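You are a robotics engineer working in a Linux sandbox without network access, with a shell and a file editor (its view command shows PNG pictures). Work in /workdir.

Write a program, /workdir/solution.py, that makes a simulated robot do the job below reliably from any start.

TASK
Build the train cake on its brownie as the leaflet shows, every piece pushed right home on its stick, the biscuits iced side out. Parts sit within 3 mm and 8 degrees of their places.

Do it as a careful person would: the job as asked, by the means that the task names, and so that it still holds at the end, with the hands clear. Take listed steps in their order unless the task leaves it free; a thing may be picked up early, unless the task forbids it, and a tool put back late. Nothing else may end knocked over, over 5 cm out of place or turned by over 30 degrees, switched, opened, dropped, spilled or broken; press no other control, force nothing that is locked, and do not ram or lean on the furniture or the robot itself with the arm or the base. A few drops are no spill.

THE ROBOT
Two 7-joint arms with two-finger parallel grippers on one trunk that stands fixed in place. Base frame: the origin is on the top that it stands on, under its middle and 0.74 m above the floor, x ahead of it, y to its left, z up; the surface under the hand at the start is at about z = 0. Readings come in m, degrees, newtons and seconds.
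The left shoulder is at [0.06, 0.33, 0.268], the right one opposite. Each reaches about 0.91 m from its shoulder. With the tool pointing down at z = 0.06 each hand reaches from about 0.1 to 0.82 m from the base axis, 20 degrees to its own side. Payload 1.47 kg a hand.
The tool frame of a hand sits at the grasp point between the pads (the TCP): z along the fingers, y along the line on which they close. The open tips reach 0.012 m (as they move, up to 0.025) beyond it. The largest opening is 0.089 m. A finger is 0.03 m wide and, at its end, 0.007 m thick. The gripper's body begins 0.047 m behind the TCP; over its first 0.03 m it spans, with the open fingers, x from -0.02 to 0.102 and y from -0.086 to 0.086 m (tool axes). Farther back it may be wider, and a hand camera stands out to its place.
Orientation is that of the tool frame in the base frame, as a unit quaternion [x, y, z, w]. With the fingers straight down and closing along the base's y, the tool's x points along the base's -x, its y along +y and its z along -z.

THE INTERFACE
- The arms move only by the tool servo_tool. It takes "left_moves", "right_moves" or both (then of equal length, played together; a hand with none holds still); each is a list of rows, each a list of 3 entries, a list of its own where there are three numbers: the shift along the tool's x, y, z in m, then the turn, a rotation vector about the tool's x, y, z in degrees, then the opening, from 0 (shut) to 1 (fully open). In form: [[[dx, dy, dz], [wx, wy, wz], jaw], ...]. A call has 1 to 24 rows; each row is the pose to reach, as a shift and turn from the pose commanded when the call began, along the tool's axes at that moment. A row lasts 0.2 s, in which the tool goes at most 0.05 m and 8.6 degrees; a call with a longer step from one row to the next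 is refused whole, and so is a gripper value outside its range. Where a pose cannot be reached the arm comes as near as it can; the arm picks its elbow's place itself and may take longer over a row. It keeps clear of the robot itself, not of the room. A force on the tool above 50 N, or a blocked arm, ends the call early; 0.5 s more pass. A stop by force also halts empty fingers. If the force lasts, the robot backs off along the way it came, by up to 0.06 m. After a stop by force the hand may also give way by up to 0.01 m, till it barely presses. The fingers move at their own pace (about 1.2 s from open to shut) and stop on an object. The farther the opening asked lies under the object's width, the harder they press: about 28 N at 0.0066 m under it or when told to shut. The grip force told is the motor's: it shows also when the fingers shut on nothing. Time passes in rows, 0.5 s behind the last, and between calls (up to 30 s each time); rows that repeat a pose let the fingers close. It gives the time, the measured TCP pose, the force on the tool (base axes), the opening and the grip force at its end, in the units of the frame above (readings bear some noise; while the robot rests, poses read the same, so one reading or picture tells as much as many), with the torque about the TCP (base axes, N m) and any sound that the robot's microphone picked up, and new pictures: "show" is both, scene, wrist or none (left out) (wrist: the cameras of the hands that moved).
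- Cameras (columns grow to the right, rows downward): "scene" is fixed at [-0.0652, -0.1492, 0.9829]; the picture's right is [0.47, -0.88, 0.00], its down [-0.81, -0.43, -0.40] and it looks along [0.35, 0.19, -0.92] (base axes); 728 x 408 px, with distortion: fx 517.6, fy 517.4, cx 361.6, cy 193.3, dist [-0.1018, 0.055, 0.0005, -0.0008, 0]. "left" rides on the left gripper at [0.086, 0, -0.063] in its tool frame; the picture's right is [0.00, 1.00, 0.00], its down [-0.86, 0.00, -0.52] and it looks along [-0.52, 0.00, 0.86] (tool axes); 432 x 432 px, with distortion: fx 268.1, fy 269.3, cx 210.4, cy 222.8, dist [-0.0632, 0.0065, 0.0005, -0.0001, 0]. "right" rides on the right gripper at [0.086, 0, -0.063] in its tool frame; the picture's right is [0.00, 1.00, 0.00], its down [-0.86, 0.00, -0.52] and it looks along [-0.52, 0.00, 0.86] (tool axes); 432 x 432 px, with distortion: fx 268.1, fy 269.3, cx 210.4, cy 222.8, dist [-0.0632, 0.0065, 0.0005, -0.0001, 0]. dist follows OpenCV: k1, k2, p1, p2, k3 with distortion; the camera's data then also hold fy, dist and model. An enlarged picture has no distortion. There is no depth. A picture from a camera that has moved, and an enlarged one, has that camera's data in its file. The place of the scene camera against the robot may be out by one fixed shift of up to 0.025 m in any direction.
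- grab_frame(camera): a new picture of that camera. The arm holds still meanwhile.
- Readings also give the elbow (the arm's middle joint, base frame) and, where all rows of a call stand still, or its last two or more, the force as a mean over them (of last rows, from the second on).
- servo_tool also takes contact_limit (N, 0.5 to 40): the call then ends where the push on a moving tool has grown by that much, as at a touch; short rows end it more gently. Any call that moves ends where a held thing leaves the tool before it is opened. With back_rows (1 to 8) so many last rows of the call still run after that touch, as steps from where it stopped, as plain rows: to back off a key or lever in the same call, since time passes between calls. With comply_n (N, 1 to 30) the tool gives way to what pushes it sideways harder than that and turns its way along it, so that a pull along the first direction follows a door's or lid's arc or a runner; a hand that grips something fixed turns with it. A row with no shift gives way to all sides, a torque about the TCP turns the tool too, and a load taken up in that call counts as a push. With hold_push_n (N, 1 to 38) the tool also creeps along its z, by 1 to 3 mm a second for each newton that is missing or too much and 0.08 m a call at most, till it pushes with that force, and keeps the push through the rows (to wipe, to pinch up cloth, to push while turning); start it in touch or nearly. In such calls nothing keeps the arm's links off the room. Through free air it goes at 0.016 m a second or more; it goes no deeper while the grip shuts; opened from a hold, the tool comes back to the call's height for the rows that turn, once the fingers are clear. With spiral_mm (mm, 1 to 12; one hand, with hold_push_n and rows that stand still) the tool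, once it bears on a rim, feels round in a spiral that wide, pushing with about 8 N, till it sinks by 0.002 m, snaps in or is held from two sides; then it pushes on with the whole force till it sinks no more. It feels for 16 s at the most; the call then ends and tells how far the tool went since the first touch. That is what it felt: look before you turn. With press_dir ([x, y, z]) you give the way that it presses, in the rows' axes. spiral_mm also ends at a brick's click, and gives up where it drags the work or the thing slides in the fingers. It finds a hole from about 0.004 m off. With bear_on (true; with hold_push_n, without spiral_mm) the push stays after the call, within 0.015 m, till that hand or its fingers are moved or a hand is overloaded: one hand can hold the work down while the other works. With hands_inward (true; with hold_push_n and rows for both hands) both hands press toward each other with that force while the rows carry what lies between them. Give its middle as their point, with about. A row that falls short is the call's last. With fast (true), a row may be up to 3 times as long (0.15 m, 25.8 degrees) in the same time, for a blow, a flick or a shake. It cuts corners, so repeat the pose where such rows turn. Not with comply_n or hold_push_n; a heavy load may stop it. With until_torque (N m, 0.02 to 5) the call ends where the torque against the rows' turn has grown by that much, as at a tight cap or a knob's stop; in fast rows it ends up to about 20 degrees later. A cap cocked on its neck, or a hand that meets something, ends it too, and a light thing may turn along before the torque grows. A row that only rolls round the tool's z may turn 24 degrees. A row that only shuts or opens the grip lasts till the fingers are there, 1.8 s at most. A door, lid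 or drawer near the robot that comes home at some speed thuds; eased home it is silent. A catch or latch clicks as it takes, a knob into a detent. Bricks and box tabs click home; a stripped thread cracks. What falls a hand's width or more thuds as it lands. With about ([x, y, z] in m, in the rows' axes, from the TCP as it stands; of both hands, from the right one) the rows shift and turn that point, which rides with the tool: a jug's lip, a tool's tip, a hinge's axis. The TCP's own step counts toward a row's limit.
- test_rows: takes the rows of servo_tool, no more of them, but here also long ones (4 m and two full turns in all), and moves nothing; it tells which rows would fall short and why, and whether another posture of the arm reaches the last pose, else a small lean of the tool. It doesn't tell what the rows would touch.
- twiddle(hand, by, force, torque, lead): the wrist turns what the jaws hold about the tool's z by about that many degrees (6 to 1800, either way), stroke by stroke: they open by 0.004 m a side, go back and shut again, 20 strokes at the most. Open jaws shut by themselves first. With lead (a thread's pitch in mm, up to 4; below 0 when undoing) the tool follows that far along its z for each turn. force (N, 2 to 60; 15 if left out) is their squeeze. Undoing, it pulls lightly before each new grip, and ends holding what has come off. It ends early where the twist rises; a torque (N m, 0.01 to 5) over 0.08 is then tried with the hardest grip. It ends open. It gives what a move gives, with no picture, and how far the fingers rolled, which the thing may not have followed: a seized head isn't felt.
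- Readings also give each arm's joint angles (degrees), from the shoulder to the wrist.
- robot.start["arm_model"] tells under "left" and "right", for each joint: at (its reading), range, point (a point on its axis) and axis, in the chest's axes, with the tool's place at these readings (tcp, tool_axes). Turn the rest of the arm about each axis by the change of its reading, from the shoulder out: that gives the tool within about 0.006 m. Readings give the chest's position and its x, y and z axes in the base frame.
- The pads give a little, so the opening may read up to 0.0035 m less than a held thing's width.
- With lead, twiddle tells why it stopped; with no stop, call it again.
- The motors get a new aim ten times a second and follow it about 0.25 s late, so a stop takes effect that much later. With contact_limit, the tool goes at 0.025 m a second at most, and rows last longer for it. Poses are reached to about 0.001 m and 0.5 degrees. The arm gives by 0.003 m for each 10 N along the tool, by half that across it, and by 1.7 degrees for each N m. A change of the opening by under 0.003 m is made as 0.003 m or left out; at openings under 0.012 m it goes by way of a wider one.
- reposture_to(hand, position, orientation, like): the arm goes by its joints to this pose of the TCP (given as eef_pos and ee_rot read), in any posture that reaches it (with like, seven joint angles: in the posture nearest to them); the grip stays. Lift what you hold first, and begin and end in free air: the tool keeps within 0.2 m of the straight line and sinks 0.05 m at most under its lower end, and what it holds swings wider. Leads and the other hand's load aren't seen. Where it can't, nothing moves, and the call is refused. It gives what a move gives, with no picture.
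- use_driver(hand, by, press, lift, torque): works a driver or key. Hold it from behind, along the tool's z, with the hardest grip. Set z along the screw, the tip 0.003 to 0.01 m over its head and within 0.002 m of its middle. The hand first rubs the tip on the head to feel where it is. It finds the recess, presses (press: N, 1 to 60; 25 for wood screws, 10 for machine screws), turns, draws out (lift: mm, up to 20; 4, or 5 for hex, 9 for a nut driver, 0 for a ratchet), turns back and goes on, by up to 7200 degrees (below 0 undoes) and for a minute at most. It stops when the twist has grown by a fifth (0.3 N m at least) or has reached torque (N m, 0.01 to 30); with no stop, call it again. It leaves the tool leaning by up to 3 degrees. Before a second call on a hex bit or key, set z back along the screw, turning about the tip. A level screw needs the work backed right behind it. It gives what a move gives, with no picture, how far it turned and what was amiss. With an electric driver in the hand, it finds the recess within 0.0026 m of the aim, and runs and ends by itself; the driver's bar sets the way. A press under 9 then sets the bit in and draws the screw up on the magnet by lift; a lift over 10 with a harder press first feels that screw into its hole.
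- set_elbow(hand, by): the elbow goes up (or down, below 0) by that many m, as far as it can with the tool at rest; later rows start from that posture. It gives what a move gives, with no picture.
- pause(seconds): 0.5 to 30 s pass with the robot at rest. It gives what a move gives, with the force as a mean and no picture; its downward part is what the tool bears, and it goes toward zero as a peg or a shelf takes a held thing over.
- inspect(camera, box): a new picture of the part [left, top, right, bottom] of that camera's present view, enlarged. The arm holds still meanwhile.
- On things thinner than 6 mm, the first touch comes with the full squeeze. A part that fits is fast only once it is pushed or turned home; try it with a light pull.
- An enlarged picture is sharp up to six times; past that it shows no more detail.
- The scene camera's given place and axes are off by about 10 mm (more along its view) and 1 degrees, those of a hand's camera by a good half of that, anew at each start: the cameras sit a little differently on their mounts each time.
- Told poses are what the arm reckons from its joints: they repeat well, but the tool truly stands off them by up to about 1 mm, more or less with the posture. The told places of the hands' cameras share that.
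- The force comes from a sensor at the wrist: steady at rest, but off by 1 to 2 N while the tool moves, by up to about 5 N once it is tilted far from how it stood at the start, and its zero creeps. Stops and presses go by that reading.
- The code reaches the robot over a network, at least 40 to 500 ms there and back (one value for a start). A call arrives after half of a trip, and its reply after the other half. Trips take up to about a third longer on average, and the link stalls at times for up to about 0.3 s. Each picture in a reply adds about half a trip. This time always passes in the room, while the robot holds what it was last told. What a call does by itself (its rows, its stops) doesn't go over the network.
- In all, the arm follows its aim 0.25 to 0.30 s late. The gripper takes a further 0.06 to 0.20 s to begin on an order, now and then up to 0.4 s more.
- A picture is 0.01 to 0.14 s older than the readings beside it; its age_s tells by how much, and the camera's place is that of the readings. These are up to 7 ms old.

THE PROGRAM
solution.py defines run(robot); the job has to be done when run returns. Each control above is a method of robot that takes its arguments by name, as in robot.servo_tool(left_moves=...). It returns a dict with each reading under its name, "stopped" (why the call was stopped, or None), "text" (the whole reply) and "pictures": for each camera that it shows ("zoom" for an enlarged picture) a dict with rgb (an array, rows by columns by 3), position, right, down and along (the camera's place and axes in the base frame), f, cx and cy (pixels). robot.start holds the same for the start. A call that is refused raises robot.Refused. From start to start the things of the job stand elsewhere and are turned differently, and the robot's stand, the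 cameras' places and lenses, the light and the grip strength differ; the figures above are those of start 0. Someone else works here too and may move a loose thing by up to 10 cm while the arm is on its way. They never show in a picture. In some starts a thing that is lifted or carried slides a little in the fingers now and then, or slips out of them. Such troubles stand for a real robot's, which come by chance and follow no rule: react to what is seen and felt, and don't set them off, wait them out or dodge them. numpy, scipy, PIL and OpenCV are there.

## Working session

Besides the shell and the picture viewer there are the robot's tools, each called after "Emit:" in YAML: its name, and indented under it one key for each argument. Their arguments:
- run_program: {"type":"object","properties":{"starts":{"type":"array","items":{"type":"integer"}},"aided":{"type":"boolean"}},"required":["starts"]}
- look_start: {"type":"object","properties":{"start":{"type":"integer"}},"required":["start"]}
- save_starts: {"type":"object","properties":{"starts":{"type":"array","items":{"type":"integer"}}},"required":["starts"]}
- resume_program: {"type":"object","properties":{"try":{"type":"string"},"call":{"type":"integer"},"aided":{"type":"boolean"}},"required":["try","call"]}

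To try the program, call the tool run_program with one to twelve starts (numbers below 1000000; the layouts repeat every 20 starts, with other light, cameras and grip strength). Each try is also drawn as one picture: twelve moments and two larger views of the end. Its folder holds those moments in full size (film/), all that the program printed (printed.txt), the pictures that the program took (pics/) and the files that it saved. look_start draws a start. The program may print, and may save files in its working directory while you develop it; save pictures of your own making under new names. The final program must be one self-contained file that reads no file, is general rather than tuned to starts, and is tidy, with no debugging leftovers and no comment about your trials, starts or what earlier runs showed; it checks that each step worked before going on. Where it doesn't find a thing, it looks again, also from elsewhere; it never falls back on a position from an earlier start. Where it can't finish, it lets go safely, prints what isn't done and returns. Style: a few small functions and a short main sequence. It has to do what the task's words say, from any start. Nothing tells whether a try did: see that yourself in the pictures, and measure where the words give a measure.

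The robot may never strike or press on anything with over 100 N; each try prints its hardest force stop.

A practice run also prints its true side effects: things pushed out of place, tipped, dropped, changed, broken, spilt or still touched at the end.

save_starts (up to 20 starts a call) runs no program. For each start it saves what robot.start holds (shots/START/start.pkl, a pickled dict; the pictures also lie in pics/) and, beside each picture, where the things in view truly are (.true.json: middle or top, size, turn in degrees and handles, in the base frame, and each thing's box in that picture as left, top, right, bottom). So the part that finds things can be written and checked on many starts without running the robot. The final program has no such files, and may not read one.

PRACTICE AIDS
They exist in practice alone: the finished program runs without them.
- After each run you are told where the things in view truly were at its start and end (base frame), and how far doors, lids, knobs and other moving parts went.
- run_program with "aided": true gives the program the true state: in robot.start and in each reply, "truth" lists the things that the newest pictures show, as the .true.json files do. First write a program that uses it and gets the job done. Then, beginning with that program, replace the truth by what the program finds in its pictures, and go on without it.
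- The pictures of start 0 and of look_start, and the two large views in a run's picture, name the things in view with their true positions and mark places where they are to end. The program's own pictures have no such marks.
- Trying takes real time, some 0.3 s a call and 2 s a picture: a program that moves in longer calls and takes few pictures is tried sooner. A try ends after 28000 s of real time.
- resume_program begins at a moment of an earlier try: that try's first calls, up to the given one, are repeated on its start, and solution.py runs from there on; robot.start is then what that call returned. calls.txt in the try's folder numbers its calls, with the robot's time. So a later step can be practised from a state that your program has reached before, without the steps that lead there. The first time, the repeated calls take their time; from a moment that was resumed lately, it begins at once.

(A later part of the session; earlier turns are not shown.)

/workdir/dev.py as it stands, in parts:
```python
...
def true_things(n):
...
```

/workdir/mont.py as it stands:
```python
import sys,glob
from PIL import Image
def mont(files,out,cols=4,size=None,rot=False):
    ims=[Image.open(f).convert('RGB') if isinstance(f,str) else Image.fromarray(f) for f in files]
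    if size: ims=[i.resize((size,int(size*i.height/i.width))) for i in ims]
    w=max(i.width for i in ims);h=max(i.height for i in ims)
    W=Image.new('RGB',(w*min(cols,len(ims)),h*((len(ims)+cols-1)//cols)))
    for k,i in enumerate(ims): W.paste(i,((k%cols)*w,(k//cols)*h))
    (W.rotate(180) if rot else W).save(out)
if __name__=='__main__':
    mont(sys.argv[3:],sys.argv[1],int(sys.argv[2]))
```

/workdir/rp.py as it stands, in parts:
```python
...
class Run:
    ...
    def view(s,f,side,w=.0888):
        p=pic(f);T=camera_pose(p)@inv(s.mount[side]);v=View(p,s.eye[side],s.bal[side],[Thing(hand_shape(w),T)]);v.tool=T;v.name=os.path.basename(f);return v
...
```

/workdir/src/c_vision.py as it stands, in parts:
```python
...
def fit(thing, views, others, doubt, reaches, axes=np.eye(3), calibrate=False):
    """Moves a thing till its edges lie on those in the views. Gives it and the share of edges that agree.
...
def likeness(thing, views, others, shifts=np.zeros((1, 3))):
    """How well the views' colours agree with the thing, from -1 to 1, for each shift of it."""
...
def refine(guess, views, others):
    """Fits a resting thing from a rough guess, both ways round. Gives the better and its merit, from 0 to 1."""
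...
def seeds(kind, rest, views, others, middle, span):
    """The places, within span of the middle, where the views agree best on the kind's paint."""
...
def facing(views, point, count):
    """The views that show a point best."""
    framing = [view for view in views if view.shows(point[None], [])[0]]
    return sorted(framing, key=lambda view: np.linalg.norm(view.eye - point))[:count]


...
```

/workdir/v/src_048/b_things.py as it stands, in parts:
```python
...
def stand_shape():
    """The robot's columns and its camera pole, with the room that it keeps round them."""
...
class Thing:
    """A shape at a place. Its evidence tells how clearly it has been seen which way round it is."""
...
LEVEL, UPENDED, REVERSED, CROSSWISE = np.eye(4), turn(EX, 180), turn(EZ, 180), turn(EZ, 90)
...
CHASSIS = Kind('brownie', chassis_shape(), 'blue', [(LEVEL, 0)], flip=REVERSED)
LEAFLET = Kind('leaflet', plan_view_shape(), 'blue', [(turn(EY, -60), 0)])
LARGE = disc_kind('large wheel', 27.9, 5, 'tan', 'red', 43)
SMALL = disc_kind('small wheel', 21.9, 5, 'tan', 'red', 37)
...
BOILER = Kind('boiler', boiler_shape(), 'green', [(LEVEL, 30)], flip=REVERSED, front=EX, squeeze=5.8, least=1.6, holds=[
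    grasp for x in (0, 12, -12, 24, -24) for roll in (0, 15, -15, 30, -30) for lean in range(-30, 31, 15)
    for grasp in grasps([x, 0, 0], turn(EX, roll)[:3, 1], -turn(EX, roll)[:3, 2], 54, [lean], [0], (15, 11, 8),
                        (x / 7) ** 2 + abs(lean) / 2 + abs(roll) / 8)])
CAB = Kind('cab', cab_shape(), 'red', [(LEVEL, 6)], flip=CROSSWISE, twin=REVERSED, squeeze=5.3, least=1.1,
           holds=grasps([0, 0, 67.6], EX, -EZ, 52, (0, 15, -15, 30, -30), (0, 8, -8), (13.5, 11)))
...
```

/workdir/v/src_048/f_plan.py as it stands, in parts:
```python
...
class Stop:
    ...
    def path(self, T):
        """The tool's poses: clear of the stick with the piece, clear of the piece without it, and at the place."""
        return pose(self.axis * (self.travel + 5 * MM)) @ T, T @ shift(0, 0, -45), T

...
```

View /workdir/v/m.jpg

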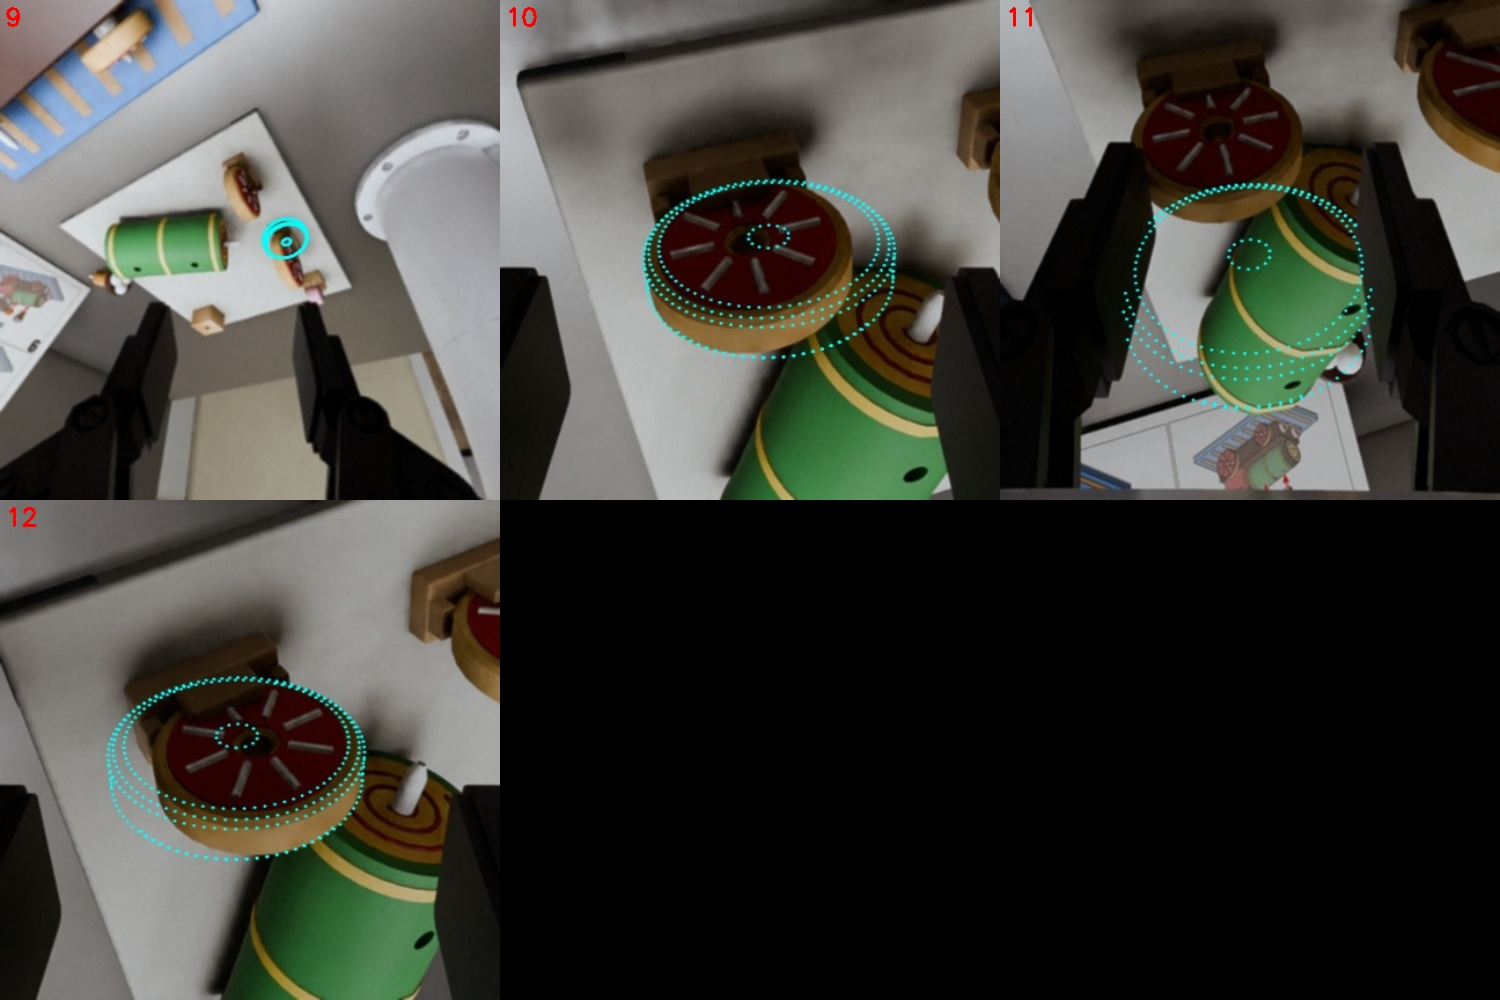

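```bash
cd /workdir; cat t18.py rp.py; cat dg.py; cat t36.py
```

```text
"""replays the survey's search on a run's pictures"""
from rp import *
for run in sys.argv[1:]:
    r=Run(run);TT=true_things(r.n);t0=time.time()
    fs=[f for f in r.files if 'zoom' not in f and 'scene' not in f][2:20]
    V=[r.view(f,'left' if 'left' in f else 'right') for f in fs]
    O=[t for t in TT if t.kind in (CHASSIS,LEAFLET)]+[Thing(stand_shape(),LEVEL)];out=[]
    for kind in sorted([s.kind for s in STEPS],key=PLAINEST_FIRST.index):
        p,m=search(kind,V,O)
        if p is None: out.append(kind.name+' NONE');continue
        d=min(np.linalg.norm(t.centre-p.centre) for t in TT+[p.at(shift(0,0,999))] if t.kind is kind)*1e3
        out.append('%s %.2f%s'%(kind.name[:5],m,' OFF%.0f'%d if d>11 else ''))
        if kind is LARGE:
            b,q=find_board(p,V,O+[p]);O+=[b]*int(q>.25);out.append('b %.2f'%q)
        O.append(p)
    print(run,'%.0fs'%(time.time()-t0),'; '.join(out),flush=True)
"""views from a run's pics folder"""
from dev import *
import os,re
def pic(f):
    d=json.load(open(f[:-4]+'.json'));d['rgb']=cv2.imread(f)[...,::-1].copy();return d
class Run:
    def __init__(s,run):
        s.dir=f'/workdir/runs/{run}';s.n=int(run.split('start')[1]);s.files=sorted(glob.glob(s.dir+'/pics/*.png'),key=lambda f:int(os.path.basename(f).split('_')[0]))
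        st=pickle.load(open(f'/workdir/shots/{s.n%20}/start.pkl','rb'))
        class R: start=st
        s.mount={k:Arm(R,k).mount for k in('left','right')}
        f=s.dir+'/eyes.pkl'
        if os.path.exists(f): s.eye,s.bal=pickle.load(open(f,'rb'));return
        s.eye,s.bal={},{};C=[t for t in true_things(s.n) if t.kind is CHASSIS][0]
        for side in s.mount:
            fs=[x for x in s.files if x.endswith(side+'.png')][1:6];s.bal[side]=white_balance(pic(fs[0]));s.eye[side]=np.eye(4)
            V=[s.view(x,side) for x in fs]
            c,q=fit(C,V,[],(20,20,2,.5,.5,10),(10,8,8,6,5,4,3,2,1.5,1,.7),calibrate=True);s.eye[side]=inv(V[0].told)@V[0].T;print(side,q,s.eye[side][:3,3]*1e3)
        pickle.dump((s.eye,s.bal),open(f,'wb'))
    def view(s,f,side,w=.0888):
        p=pic(f);T=camera_pose(p)@inv(s.mount[side]);v=View(p,s.eye[side],s.bal[side],[Thing(hand_shape(w),T)]);v.tool=T;v.name=os.path.basename(f);return v
    def zooms(s,point,far=.3):
        """zoom pictures centred on a point"""
        out=[]
        for f in s.files:
            if 'zoom' in f:
                p=json.load(open(f[:-4]+'.json'));x=apply(inv(camera_pose(p)),point)
                if 0<x[2]<far and np.hypot(p['cx']+p['f']*x[0]/x[2]-216,p['cy']+p['f']*x[1]/x[2]-216)<70 and p['f']/x[2]>4500: out.append(f)
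        return out
import sys,glob,re
for f in sorted(glob.glob(f'runs/{sys.argv[1]}_start*/log.txt'),key=lambda f:int(re.search(r'start(\d+)',f)[1])):
    L=open(f).read().split('\n');step='';out=[];last=None;cnt=0
    for l in L:
        t=l[5:].strip()
        if t.startswith('====='): step=' '.join(t.split()[1:-2])
        w=t.split()
        bad=t.startswith(('TROUBLE','search','neighbour','refused','touched','no plan'))
        if t.startswith('found') and float(re.search(r'(\d\.\d+)',t)[1])<.47: bad=True
        if t.startswith('calibrated') and float(w[2])<.65: bad=True
        if t.startswith('seated'):
            q=float(re.search(r'(\d\.\d+)',t)[1]);z=float(re.search(r'<\[([^\]]*)\]',t)[1].split()[2])
            bad=q<.42 or abs(z)>1.45
        if t.startswith('in hand'):
            m=re.search(r'd<\[([^\]]*)\] \[([^\]]*)\]',t);bad=float(w[2])<.55 or max(abs(float(x)) for x in m[1].split())>2.6 or max(abs(float(x)) for x in m[2].split())>6
        if t.startswith('recheck'): bad=float(re.search(r'(\d\.\d+)',t)[1])<.47
        if t.startswith(('confirm','base')): bad=float(re.search(r'(\d\.\d+)',t)[1])<.45
        if t.startswith('felt to'): bad=float(w[2])>1.6 and float(w[2])!=14
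        if bad:
            key=(step,t[:14])
            if key==last: cnt+=1;continue
            if cnt: out[-1]+=' x%d'%(cnt+1)
            last=key;cnt=0;out.append('  %s|%s| %s'%(l[:4],step[:12],t[:105]))
    print(f[5:-8],L[-2][:4],len(out));print('\n'.join(out[:int(sys.argv[2]) if len(sys.argv)>2 else 12]))
from t14 import *
import t14
def chain(sc,p,st):
    out=[]
    for _ in range(3):
        start=taking(sc,p)
        for short in st.shorts:
            end=seating(sc,p,st,short)
            if plan:=choose(sc,start,end): return out+['SEAT short %g '%short+desc(plan,(start,end))]
        if plan:=choose_laying(sc,p,start): out.append('lay');p.T=plan.places[1]
        else: break
    return out+['FAIL']
for n in map(int,sys.argv[2:]):
    for k in map(int,sys.argv[1].split(',')):
        try: sc,p,st=scene(n,k);t=time.time()
        except ValueError: continue
        print(n,np.round(sc.train[0].T[:2,3]*1e3),st.name,' -> '.join(chain(sc,p,st)),'%.0fs'%(time.time()-t),flush=True)
```

```bash
cd /workdir; export OMP_NUM_THREADS=1 OPENBLAS_NUM_THREADS=1; cat dev.py; cat > t40.py <<'E'
from rp import *
r=Run('048_start71');TT=true_things(r.n)
fs=[f for f in r.files if 'zoom' not in f and 'scene' not in f][2:20]
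V=[r.view(f,'left' if 'left' in f else 'right') for f in fs]
O=[t for t in TT if t.kind in (CHASSIS,LEAFLET,BOILER,CAB)]+[Thing(stand_shape(),LEVEL)]
for t in TT:
    if t.kind in(LARGE,SMALL):
        print(t.kind.name,t.centre*1e3)
        vs=facing(V,t.centre,8)
        for k in (LARGE,SMALL):
            g=Thing(k.shape,t.T,k);f,m=refine(g,vs,O);print('  as',k.name,m,f.centre*1e3,likeness(f,vs,O),fit(f,vs,O,(1,1,1,1,1,1),(1,.7))[1])
for rest in LARGE.rests: print(np.round(seeds(LARGE,rest,V,O,(0.38,0),(0.28,0.58))*1e3).tolist())
ims=[np.clip((v.tone/16)**2-6,0,255).astype(np.uint8) for v in V[:9]]
cv2.imwrite('v/a.jpg',np.vstack([np.hstack(ims[i:i+3]) for i in (0,3,6)])[...,::-1])
E
python t40.py
```

```text
import pickle,json,glob,time,sys
from mont import mont
exec(''.join(open(f).read() for f in sorted(glob.glob('/workdir/src/*.py'))))
note=lambda *a,**k:None
np.set_printoptions(precision=2,suppress=True,linewidth=200)
def truth(n):
    out={}
    for f in glob.glob(f'/workdir/shots/{n%20}/pics/*.true.json'):
        for t in json.load(open(f))['things']: out[(t['name'],tuple(t['centre']))]=t
    return list(out.values())
def true_things(n):
    out=[]
    for t in truth(n):
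        c,Y,nm=np.array(t['centre']),turn(EZ,t['yaw']-90),t['name']
        P=pose(c)@Y
        if 'chassis' in nm: out.append(Thing(CHASSIS.shape,P@shift(0,0,-69),CHASSIS))
        for key,k in(('large',LARGE),('small',SMALL),('ring',RING),('chocolate biscuit',BISCUIT)):
            if nm.startswith(key): out.append(Thing(k.shape,P@turn(EY,90),k))
        if 'boiler' in nm: out.append(Thing(BOILER.shape,P@shift(-8,0,-.5),BOILER))
        if 'cab' in nm: out.append(Thing(CAB.shape,P@shift(0,0,-34),CAB))
        if 'roof' in nm: out.append(Thing(ROOF.shape,P@shift(0,0,-11),ROOF))
        if 'gum' in nm: out.append(Thing(GUMDROP.shape,P@turn(EY,-t['tilt']),GUMDROP))
        if 'funnel' in nm: out.append(Thing(FUNNEL.shape,P@turn(EY,t['tilt'])@shift(0,0,-10),FUNNEL))
        if 'board' in nm: out.append(Thing(board_shape(1 if 'first' in nm else -1),P@turn(EZ,180)@shift(0,0,-16)))
        if 'leaflet' in nm: out.append(Thing(leaflet_shape(),P@turn(EZ,180)@shift(-96.5,0,-133)@turn(EY,-60),LEAFLET))
    return out
def overlay(view,things,scale=2,others=None):
    im=cv2.resize(np.clip((view.tone/16)**2-6,0,255).astype(np.uint8),None,fx=scale,fy=scale,interpolation=cv2.INTER_CUBIC)
    for t in things:
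        P=visible_edges(t,view,[o for o in (things if others is None else others) if o is not t])[0]
        for u,v in (view.project(P)+.5)*scale-.5: cv2.circle(im,(int(u*16),int(v*16)),int(7*scale),(0,255,255),-1,cv2.LINE_AA,4)
    return im
def show(name,T): print(name,T[:3,3]*1e3,Rotation.from_matrix(T[:3,:3]).as_euler('xyz',degrees=True))
def load(n):
    return pickle.load(open(sorted(glob.glob(f'/workdir/runs/01[678]_start{n}/shots.pkl'))[-1],'rb'))
def calibrated(n):
    import os
    f=f'/workdir/v/cal{n}.pkl';S=load(n);C=[t for t in true_things(n) if t.kind is CHASSIS][0]
    eyes=pickle.load(open(f,'rb')) if os.path.exists(f) else {}
    out={}
    for side in('left','right'):
        ss=[s for s in S if s['hand']==side];bal=white_balance(ss[0]['pic'])
        mk=lambda s,e:View(s['pic'],e,bal,[Thing(hand_shape(s['w']),s['T'])])
        if side not in eyes:
            V=[mk(s,np.eye(4)) for s in ss[:5]]
            c,q=fit(C,V,[],(20,20,2,.5,.5,10),(10,8,8,6,5,4,3,2,1.5,1,.7),calibrate=True)
            eyes[side]=inv(V[0].told)@V[0].T;print(n,side,'q %.2f'%q,'dC',(c.T-C.T)[:3,3]*1e3,'eye',eyes[side][:3,3]*1e3,np.degrees(rotvec(eyes[side][:3,:3])),bal)
        out[side]=[mk(s,eyes[side]) for s in ss]
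    pickle.dump(eyes,open(f,'wb'));return out
left 0.8227642276422764 [ 6.08  1.16 -8.25]
right 0.7926341072858286 [ 3.23  5.95 -6.49]
small wheel [194.65 230.    37.  ]
  as large wheel 0.4258309264071926 [194.45 226.53  31.52] [0.56] 0.3230293663060278
  as small wheel 0.5567115879130256 [196.41 228.83  38.65] [0.54] 0.5702702702702702
large wheel [194.65 315.    43.  ]
  as large wheel 0.5569736589488966 [195.91 314.28  44.7 ] [0.55] 0.5632244467860906
  as small wheel 0.39880720130396496 [197.74 315.79  50.08] [0.44] 0.34627831715210355
small wheel [188.65 -90.02  37.  ]
  as large wheel 0.503176092777584 [190.65 -92.67  30.98] [0.69] 0.3622508792497069
  as small wheel 0.547661198129694 [188.76 -90.53  37.72] [0.58] 0.513869625520111
large wheel [ 192.65 -175.02   43.  ]
  as large wheel 0.5694347129978523 [ 192.34 -175.32   43.29] [0.59] 0.5347448425624322
  as small wheel 0.3989415488368592 [ 195.47 -177.97   50.85] [0.45] 0.3507925568573398
[[326.0, 495.0, 43.0], [246.0, 555.0, 43.0], [498.0, 502.0, 43.0], [193.0, -175.0, 43.0], [193.0, 316.0, 43.0], [359.0, 402.0, 43.0], [100.0, 416.0, 43.0], [200.0, 230.0, 43.0], [193.0, -89.0, 43.0], [658.0, 177.0, 43.0], [359.0, -248.0, 43.0], [658.0, 442.0, 43.0]]
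[[319.0, 555.0, 9.0], [445.0, 562.0, 9.0], [146.0, 489.0, 9.0], [100.0, 416.0, 9.0], [186.0, 323.0, 9.0], [352.0, 409.0, 9.0], [180.0, -182.0, 9.0], [352.0, -261.0, 9.0], [186.0, 236.0, 9.0], [180.0, -95.0, 9.0], [658.0, 143.0, 9.0], [412.0, 270.0, 9.0]]
[[319.0, 555.0, 9.0], [439.0, 568.0, 9.0], [146.0, 489.0, 9.0], [100.0, 416.0, 9.0], [186.0, 323.0, 9.0], [352.0, 409.0, 9.0], [180.0, -182.0, 9.0], [352.0, -261.0, 9.0], [186.0, 236.0, 9.0], [180.0, -95.0, 9.0], [658.0, 143.0, 9.0], [412.0, 276.0, 9.0]]
[[312.0, 522.0, 32.0], [505.0, 542.0, 32.0], [193.0, 316.0, 32.0], [160.0, 442.0, 32.0], [193.0, -175.0, 32.0], [352.0, 409.0, 32.0], [193.0, 230.0, 32.0], [186.0, -89.0, 32.0], [352.0, -255.0, 32.0], [658.0, 157.0, 32.0], [412.0, 270.0, 32.0], [100.0, -421.0, 32.0]]
```

View /workdir/v/a.jpg

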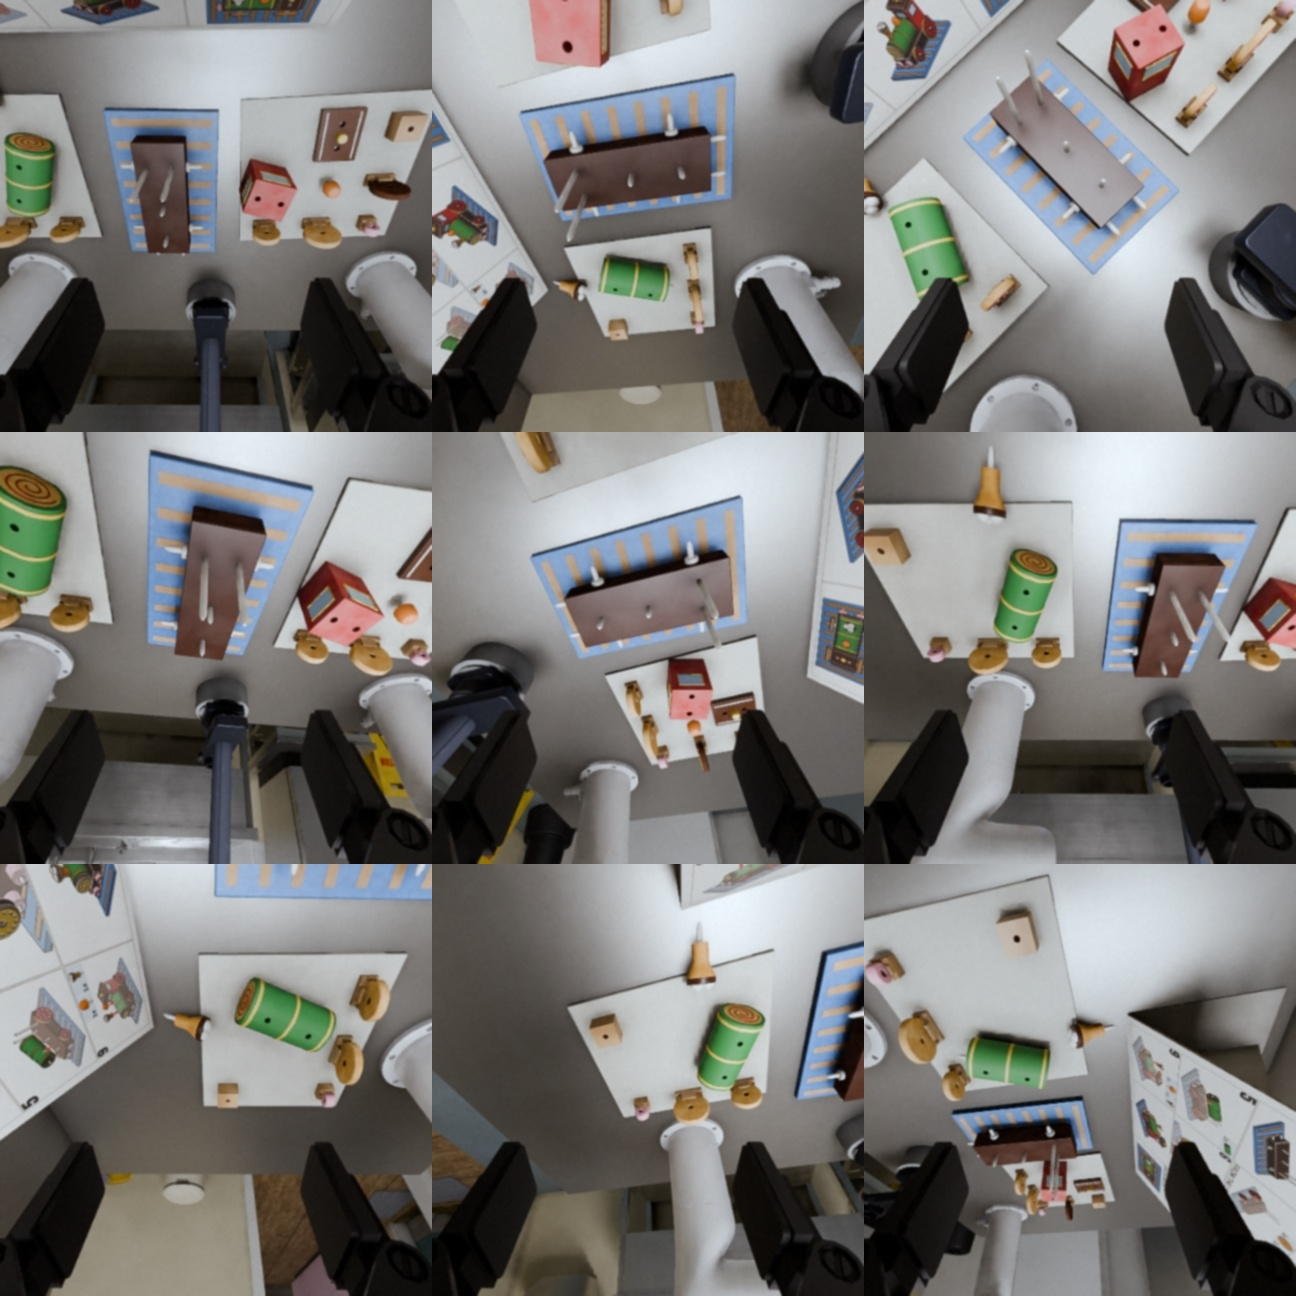

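```bash
cd /workdir; for d in runs/036_start* runs/039* runs/04[0-7]*; do echo "== $d"; grep -vE "confirm|flips|recheck|plan|evidence|\(d0|threads|calibr|found|base|leaflet|board| out " $d/log.txt | cut -c1-210 | head -14; done | head -190
```

```text
== runs/036_start37
 161 EXP cab right a [47.0] 1.5s 47.6/1.9 47.6/2.4 47.6/2.2
 171 EXP cab right a [47.0] 1.4s 47.6/2.4 47.6/2.7 47.6/2.0
 181 EXP cab right a [47.0] 1.4s 47.6/2.2 47.6/2.4 47.6/2.2
 192 EXP cab right a [47.0] 2.2s 47.9/2.1 47.6/2.1 47.6/1.7
 202 EXP cab right a [47.0] 1.4s 47.6/3.2 47.6/2.8 47.6/2.8
 213 EXP cab right b [45.0] 1.7s 45.2/3.8 45.2/3.7 45.2/3.4
 225 EXP cab right b [45.0] 1.4s 46.4/4.1 46.4/3.2 46.4/3.3
 236 EXP cab right b [45.0] 1.6s 45.2/4.3 45.2/4.6 45.2/4.3
 246 EXP cab right b [45.0] 1.5s 46.4/2.8 46.4/3.1 46.1/3.1
 258 EXP cab right b [45.0] 1.6s 46.4/2.8 46.4/3.4 46.4/3.7
 270 EXP cab right c [54.0] 1.4s 54.4/0.0 [45.0] 1.4s 44.4/11.0 46.1/3.0 46.4/2.7
 281 EXP cab right c [54.0] 1.3s 54.1/0.0 [45.0] 1.5s 46.4/2.6 48.5/0.0 47.3/5.4
 293 EXP cab right c [54.0] 1.2s 53.6/0.0 [45.0] 1.5s 46.1/3.0 46.1/3.3 46.1/3.4
 304 EXP cab right c [54.0] 1.2s 54.1/0.1 [45.0] 1.5s 46.4/3.1 46.4/3.1 46.4/3.6
== runs/036_start46
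 150 EXP cab right a [47.0] 1.5s 46.5/2.6 46.5/2.7 46.5/2.9
 160 EXP cab right a [47.0] 1.5s 45.5/2.7 45.5/2.9 45.5/2.3
 170 EXP cab right a [47.0] 1.2s 47.6/2.1 47.3/2.0 47.3/1.5
 180 EXP cab right a [47.0] 1.5s 45.5/2.4 45.5/2.6 45.5/2.8
 188 EXP cab right a [47.0] 1.2s 47.3/2.3 47.3/2.0 47.3/2.4
 199 EXP cab right b [45.0] 2.2s 46.5/1.6 45.5/6.6 45.1/1.7
 208 EXP cab right b [45.0] 1.5s 43.7/3.9 43.7/3.7 43.7/3.9
 217 EXP cab right b [45.0] 1.3s 45.1/2.2 45.5/2.3 45.5/2.6
 228 EXP cab right b [45.0] 1.4s 44.1/3.5 44.1/3.9 44.1/3.5
 238 EXP cab right b [45.0] 1.5s 44.1/3.1 44.1/2.5 44.1/2.4
 250 EXP cab right c [54.0] 1.0s 53.9/0.0 [45.0] 1.3s 45.5/1.8 45.5/2.1 45.5/2.6
 260 EXP cab right c [54.0] 1.2s 53.6/0.2 [45.0] 1.1s 45.5/1.8 45.5/2.2 45.5/1.7
 273 EXP cab right c [54.0] 1.1s 54.2/0.1 [45.0] 1.2s 44.1/3.4 43.7/3.0 43.7/3.8
 286 EXP cab right c [54.0] 1.2s 53.6/0.1 [45.0] 1.3s 45.5/2.0 45.5/1.6 45.5/1.9
== runs/036_start48
 140 EXP cab right a [47.0] 1.2s 47.9/1.8 47.9/2.2 47.9/1.9
 151 EXP cab right a [47.0] 1.2s 47.9/2.1 47.9/2.0 47.9/2.4
 160 EXP cab right a [47.0] 1.2s 47.9/1.8 47.9/1.6 47.9/2.1
 169 EXP cab right a [47.0] 1.3s 47.9/2.0 47.9/2.2 47.9/1.7
 178 EXP cab right a [47.0] 1.2s 47.9/2.0 47.9/1.9 47.9/1.8
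 187 EXP cab right b [45.0] 1.2s 46.4/3.5 46.4/3.3 46.4/2.6
 197 EXP cab right b [45.0] 1.9s 47.9/6.9 47.6/0.5 54.4/0.1
 205 EXP cab right b [45.0] 1.3s 46.1/2.7 46.1/2.2 46.1/2.1
 214 EXP cab right b [45.0] 1.2s 46.1/2.1 46.1/1.4 46.1/1.8
 223 EXP cab right b [45.0] 1.2s 46.1/2.3 46.1/2.0 46.1/2.0
 234 EXP cab right c [54.0] 1.2s 54.1/0.1 [45.0] 1.3s 46.1/2.5 46.1/2.0 46.1/2.3
 245 EXP cab right c [54.0] 1.0s 54.1/0.0 [45.0] 1.4s 46.1/2.4 46.1/2.3 46.1/2.2
 257 EXP cab right c [54.0] 1.2s 54.1/0.0 [45.0] 1.2s 46.1/2.2 46.1/2.3 46.1/2.3
 268 EXP cab right c [54.0] 1.2s 54.1/0.0 [45.0] 1.0s 46.1/2.1 46.1/1.6 46.1/2.3
== runs/036_start54
 164 EXP cab right a [47.0] 1.7s 47.7/2.2 47.7/1.8 47.7/1.9
 174 EXP cab right a [47.0] 1.5s 47.7/3.4 47.7/3.2 47.7/2.5
 184 EXP cab right a [47.0] 1.5s 47.7/2.4 47.7/2.6 47.7/2.3
 196 EXP cab right a [47.0] 1.7s 47.7/2.4 47.7/2.5 47.7/2.5
 209 EXP cab right a [47.0] 2.3s 50.8/1.1 47.7/2.4 47.7/1.6
 221 EXP cab right b [45.0] 1.7s 44.3/5.0 44.3/5.5 44.3/4.8
 234 EXP cab right b [45.0] 2.6s 45.9/5.1 45.3/2.4 45.3/2.7
 246 EXP cab right b [45.0] 1.5s 44.0/5.0 44.0/4.9 44.0/4.5
 259 EXP cab right b [45.0] 1.6s 45.9/2.3 46.5/3.3 46.5/3.3
 271 EXP cab right b [45.0] 1.6s 44.0/4.2 44.0/4.5 44.0/4.6
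 284 EXP cab right c [54.0] 1.4s 53.9/0.0 [45.0] 1.5s 45.9/3.1 45.9/2.7 45.9/3.4
 298 EXP cab right c [54.0] 1.3s 53.9/0.0 [45.0] 1.5s 45.9/3.0 45.9/3.1 45.9/3.2
 311 EXP cab right c [54.0] 1.3s 53.9/0.0 [45.0] 1.5s 44.3/4.0 44.3/3.5 44.3/3.9
 324 EXP cab right c [54.0] 1.3s 54.2/0.0 [45.0] 1.5s 44.0/4.4 44.0/4.3 44.0/4.3
== runs/039_start60
 575 left 65.1/0.1
 577 FREE 4x.5 65.1/0.1 61.9/0.0 asked 63.00 2.2s
 581 FREE 10x.5 65.1/0.0 59.2/0.0 asked 60.00 3.4s
 584 FREE 8x1 65.1/0.1 58.1/0.0 asked 57.00 2.5s
 586 FREE one 1 65.1/0.0 65.1/0.1 asked 64.00 1.1s
 589 FREE one 2 65.1/0.0 61.9/0.1 asked 63.00 1.6s
 591 FREE one 4 65.1/0.1 61.2/0.1 asked 61.00 1.6s
 594 FREE 2 then 2 65.1/0.1 61.2/0.2 asked 61.00 1.3s
 597 FREE 4 then 1 65.1/0.1 61.2/0.0 asked 60.00 1.5s
 599 FREE 4 then 2 65.1/0.1 59.2/0.1 asked 59.00 1.3s
 604 EXP d4.8 49.7/1.5 1.5s 49.7/1.5 49.7/1.1 |
 610 EXP d4.8 48.3/2.1 1.7s 48.3/2.3 48.3/1.9 |
 616 EXP d4.8 49.7/1.5 1.6s 49.7/1.4 49.7/1.2 |
 622 EXP d5.8 46.9/3.3 1.7s 46.9/3.6 46.9/2.6 |
== runs/040_start48
 354 left 64.8/0.0
 361 EXP d5.3 49.1/4.5 2.3s 50.8/0.6 51.2/0.1 |
 368 EXP d5.3 49.6/1.6 1.3s 49.6/1.8 49.6/2.1 |
 374 EXP d5.3 49.6/2.2 1.2s 49.6/1.7 49.6/2.0 |
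 380 EXP d5.3 49.6/2.9 1.3s 49.6/2.2 49.6/1.8 |
 386 EXP d5.3 49.6/2.5 1.5s 49.6/1.7 49.6/1.9 |
 393 EXP d5.3 49.6/2.0 1.2s 49.6/2.1 49.6/2.1 |
 399 EXP d5.3 49.6/2.6 1.2s 49.6/1.6 49.6/1.7 |
 406 EXP d5.3 49.6/2.3 1.2s 49.6/1.7 49.6/2.6 |
 412 EXP d5.8 47.6/9.7 1.2s 49.6/1.5 48.8/0.2 |
 419 EXP d5.8 49.6/2.0 1.2s 44.9/12.1 49.6/2.9 |
 426 EXP d5.8 49.1/2.5 1.2s 49.1/2.3 49.1/2.4 |
 433 EXP d5.8 49.1/2.6 1.2s 49.1/2.5 49.1/2.5 |
 440 EXP d5.8 49.1/2.4 1.2s 49.1/2.4 49.6/2.5 |
== runs/041_start46
 372 left 64.8/0.0
 378 EXP d5.3 46.9/4.0 1.4s 46.9/4.0 46.9/3.8 |
 385 EXP d5.3 47.3/4.3 1.4s 47.3/3.7 47.3/4.1 |
 391 EXP d5.3 46.9/4.1 1.3s 47.3/3.5 46.9/4.3 |
 397 EXP d5.3 47.6/3.0 1.5s 47.6/2.9 47.6/3.2 |
 403 EXP d5.3 49.3/2.6 1.5s 49.7/2.7 49.7/2.2 |
 410 EXP d5.3 49.3/1.6 1.5s 49.3/2.6 49.3/2.2 |
 416 EXP d5.3 47.3/4.6 1.4s 47.3/3.9 47.3/3.9 |
 422 EXP d5.3 47.9/2.9 1.7s 47.9/3.4 47.9/3.2 |
 429 EXP d5.8 48.6/6.4 2.1s 47.9/4.1 47.6/1.9 |
 435 EXP d5.8 46.9/3.7 1.5s 46.9/4.1 46.9/4.0 |
 443 EXP d5.8 49.3/1.6 2.1s 49.3/1.3 49.3/1.7 |
 449 EXP d5.8 48.6/1.9 1.2s 48.6/1.3 48.6/1.4 |
 455 EXP d5.8 47.3/3.3 1.5s 47.3/2.6 47.3/3.4 |
== runs/042_start67
 577 left 64.8/0.0
 583 EXP d5.3 49.3/1.1 2.3s 49.3/1.0 49.3/1.2 |
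 589 EXP d5.3 47.3/2.3 1.6s 47.3/3.1 47.3/2.8 |
 594 EXP d5.3 48.6/1.7 1.4s 48.6/1.3 48.6/1.6 |
 601 EXP d5.3 49.3/1.7 2.2s 49.3/1.2 49.3/1.0 |
 606 EXP d5.3 47.9/2.3 1.5s 47.9/2.1 47.9/2.1 |
 612 EXP d5.3 47.9/2.0 1.6s 47.9/2.1 47.9/1.7 |
 617 EXP d5.3 48.3/2.1 1.4s 47.9/1.5 47.9/1.8 |
 624 EXP d5.3 47.9/1.1 1.6s 47.9/1.7 47.9/1.9 |
 629 EXP d5.8 48.6/1.1 1.4s 48.6/1.8 48.6/1.9 |
 635 EXP d5.8 47.3/2.5 1.6s 47.3/2.4 47.3/2.3 |
 640 EXP d5.8 48.6/1.3 1.4s 48.6/1.5 48.6/1.3 |
 646 EXP d5.8 45.8/2.9 1.6s 45.8/2.7 45.8/3.1 |
 652 EXP d5.8 48.6/1.5 1.6s 48.6/1.6 48.6/1.5 |
== runs/043_start60
 493 right 42.7/0.0
 546 EXP 32.5-28.5 30.1/6.5 30.4/5.6 30.4/5.7 30.4/6.5 30.4/6.6 30.4/5.9 30.4/6.2 30.4/6.2 30.4/5.8 30.4/6.3
 583 EXP 32.5-29.3 29.0/14.4>29.7/0.0 29.7/0.0 29.7/0.0 29.7/0.0 29.7/0.0 29.7/0.0 29.7/0.1 29.7/0.0 29.7/0.1 29.7/0.1
 618 EXP 33.5-29 28.3/0.1 28.3/0.0 28.3/0.1 28.3/0.0 28.3/0.1 28.3/0.1 28.3/0.0 28.3/0.0 28.3/0.0 28.3/0.1
 644 EXP d29.3 29.7/0.1 29.7/0.1 29.7/0.1 29.7/0.1 29.7/0.0 29.7/0.1 29.7/0.2 29.7/0.0 29.7/0.0 29.7/0.1
 683 EXP d28.5 28.3/0.0 28.3/0.0 28.3/0.1 28.3/0.1 28.3/0.0 28.3/0.1 28.3/0.1 28.3/0.1 28.3/0.1 28.3/0.1 28.3/0.1 28.3/0.1 28.3/0.0 28.3/0.1 28.3/0.0
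 709 EXP d28 27.6/0.1 27.6/0.0 27.6/0.1 27.6/0.2 27.6/0.0 27.6/0.0 27.6/0.1 27.6/0.2 27.6/0.1 27.6/0.0
== runs/044_start51
1014 left 42.4/0.0
1066 EXP 32.5-28.5 30.8/7.8 30.8/9.1 30.8/8.6 30.8/8.5 30.8/8.4 30.8/8.4 30.8/8.1 30.8/8.4 30.8/7.9 30.8/8.5
1119 EXP 32.5-29.3 30.8/5.4 30.8/5.8 30.8/7.1 31.3/3.9 30.8/6.3 31.3/4.0 30.8/4.8>31.3/4.4 30.8/5.8 31.3/3.4 30.8/5.6
1167 EXP 33.5-29 30.8/5.9 30.8/6.1 30.8/5.2 30.8/6.1 30.8/6.1 30.8/6.0 30.8/6.2 30.8/5.6 30.8/6.4 30.8/6.5
1208 EXP d29.3 31.3/3.9 30.8/6.3 31.3/3.6 30.8/5.9 31.3/3.7 30.8/8.5>31.3/4.4 30.8/6.2>31.3/4.3 31.3/4.0 31.3/4.0 31.3/4.2
1267 EXP d28.5 30.8/7.6 30.8/6.9 30.8/6.2 30.8/5.6 30.8/7.7 30.8/8.7 30.8/8.0 30.8/7.7 30.8/8.4 30.8/8.5 30.8/8.0 30.8/6.4 30.8/6.0 30.8/5.8 30.8/7.2
1310 EXP d28 30.8/7.3 30.8/7.3 30.8/10.0 30.8/8.2 30.8/7.7 30.8/8.8 30.8/9.9 30.8/7.5 30.8/10.2 30.8/7.7
== runs/045_start60
   1 right 42.7/0.0
  58 EXP 32.5-28 29.7/8.1>29.0/4.5 29.0/3.0 29.0/2.8 25.9/0.0>28.0/0.1 28.0/0.0 28.0/0.0 28.0/0.0 28.0/0.1 28.0/0.0 28.0/0.0 28.0/0.0 28.0/0.0 28.0/0.0 28.0/0.0
  98 EXP d28 28.0/0.0 28.0/0.1 28.0/0.0 28.0/0.1 28.0/0.0 28.0/0.0 28.0/0.0 28.0/0.1 28.0/0.0 28.0/0.0 28.0/0.0 28.0/0.1 28.0/0.0 28.0/0.0
 153 EXP d28.5 28.7/0.0 28.7/0.1 28.7/0.1 28.7/0.0 28.7/0.1 28.7/0.0 28.7/0.0 28.7/0.0 28.7/0.0 28.7/0.2 28.7/0.0 28.7/0.1 28.7/0.1 28.7/0.2 28.7/0.1 28.7/0.0 28.7/0.1 28.7/0.0 28.7/0.0 28.7/0.0
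== runs/046_start60
   2 right 42.7/0.0
  77 EXP d29 30.8/4.8 30.8/5.5 30.8/5.8 30.8/5.8 30.8/6.2 30.8/6.4 30.8/6.5 30.8/6.2 30.4/5.8 30.8/5.8 30.4/5.8 30.1/3.8>28.7/0.1 28.7/0.1 28.7/0.0 28.7/0.2 28.7/0.0 28.7/0.1 28.7/0.1 28.7/0.1 28.7/0.1
 119 EXP 32.3-29 28.7/0.0 28.7/0.1 28.7/0.1 28.7/0.1 28.7/0.1 28.7/0.1 28.7/0.1 28.7/0.0 28.7/0.0 28.7/0.0
 147 EXP d29.3 29.7/0.1 29.7/0.0 29.7/0.0 29.7/0.0 29.7/0.0 29.7/0.0 29.7/0.1 29.7/0.1 29.7/0.1 29.7/0.0
 174 EXP d28.7 28.7/0.1 28.7/0.1 28.7/0.1 28.7/0.0 28.7/0.0 28.7/0.0 28.7/0.0 28.7/0.1 28.7/0.0 28.7/0.1
== runs/047_start54
1120 left 41.8/0.1
1214 EXP d29 31.3/7.0 31.3/6.0 30.7/6.3 30.7/6.0 30.7/6.1 30.7/5.6 30.7/6.1 30.7/5.6 30.7/6.0 30.7/5.9 30.7/6.2 30.7/6.0 30.7/6.7 30.7/6.3 30.7/6.1 30.7/6.3 30.7/5.3 30.7/6.4 30.7/6.5 30.7/6.2
1270 EXP 32.3-29 30.7/6.1 30.7/5.6 30.7/5.3 30.7/6.4 30.7/5.5 30.7/5.9 30.7/5.3 30.7/5.7 30.7/5.9 30.7/6.2
1320 EXP d29.3 31.3/4.1 30.7/6.4 31.3/4.1 30.7/6.1 31.3/4.2 30.7/5.6 31.3/4.0 30.7/10.4>31.3/3.4 31.3/4.1 30.7/6.3
1374 EXP d28.7 30.7/6.1 30.7/6.7 30.7/6.5 30.7/6.1 30.7/6.8 30.7/5.8 30.7/6.7 30.7/7.9 30.7/6.2 30.7/6.6
```

```bash
cd /workdir; ls runs/048_start76/film runs/048_start75/film; python - <<'E'
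import cv2,glob,os,numpy as np
ims=[]
for r,key in(('048_start76','left'),('048_start75','right')):
    fs=sorted(glob.glob(f'runs/{r}/pics/*_{key}.png'),key=lambda f:int(os.path.basename(f).split('_')[0]))
    print(len(fs),fs[-8:])
    ims.append(np.hstack([cv2.imread(f) for f in fs[-4:]]))
cv2.imwrite('v/a.jpg',np.vstack(ims))
E
```

```text
runs/048_start75/film:
00_0s.png
01_48s.png
02_95s.png
03_195s.png
04_270s.png
05_380s.png
06_531s.png
07_740s.png
08_965s.png
09_1195s.png
10_1403s.png
11_1624s.png

runs/048_start76/film:
00_0s.png
01_45s.png
02_73s.png
03_160s.png
04_227s.png
05_313s.png
06_392s.png
07_536s.png
08_743s.png
09_966s.png
10_1070s.png
11_1252s.png
51 ['runs/048_start76/pics/717_left.png', 'runs/048_start76/pics/722_left.png', 'runs/048_start76/pics/727_left.png', 'runs/048_start76/pics/732_left.png', 'runs/048_start76/pics/764_left.png', 'runs/048_start76/pics/769_left.png', 'runs/048_start76/pics/775_left.png', 'runs/048_start76/pics/780_left.png']
45 ['runs/048_start75/pics/811_right.png', 'runs/048_start75/pics/816_right.png', 'runs/048_start75/pics/864_right.png', 'runs/048_start75/pics/869_right.png', 'runs/048_start75/pics/918_right.png', 'runs/048_start75/pics/923_right.png', 'runs/048_start75/pics/970_right.png', 'runs/048_start75/pics/975_right.png']
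```

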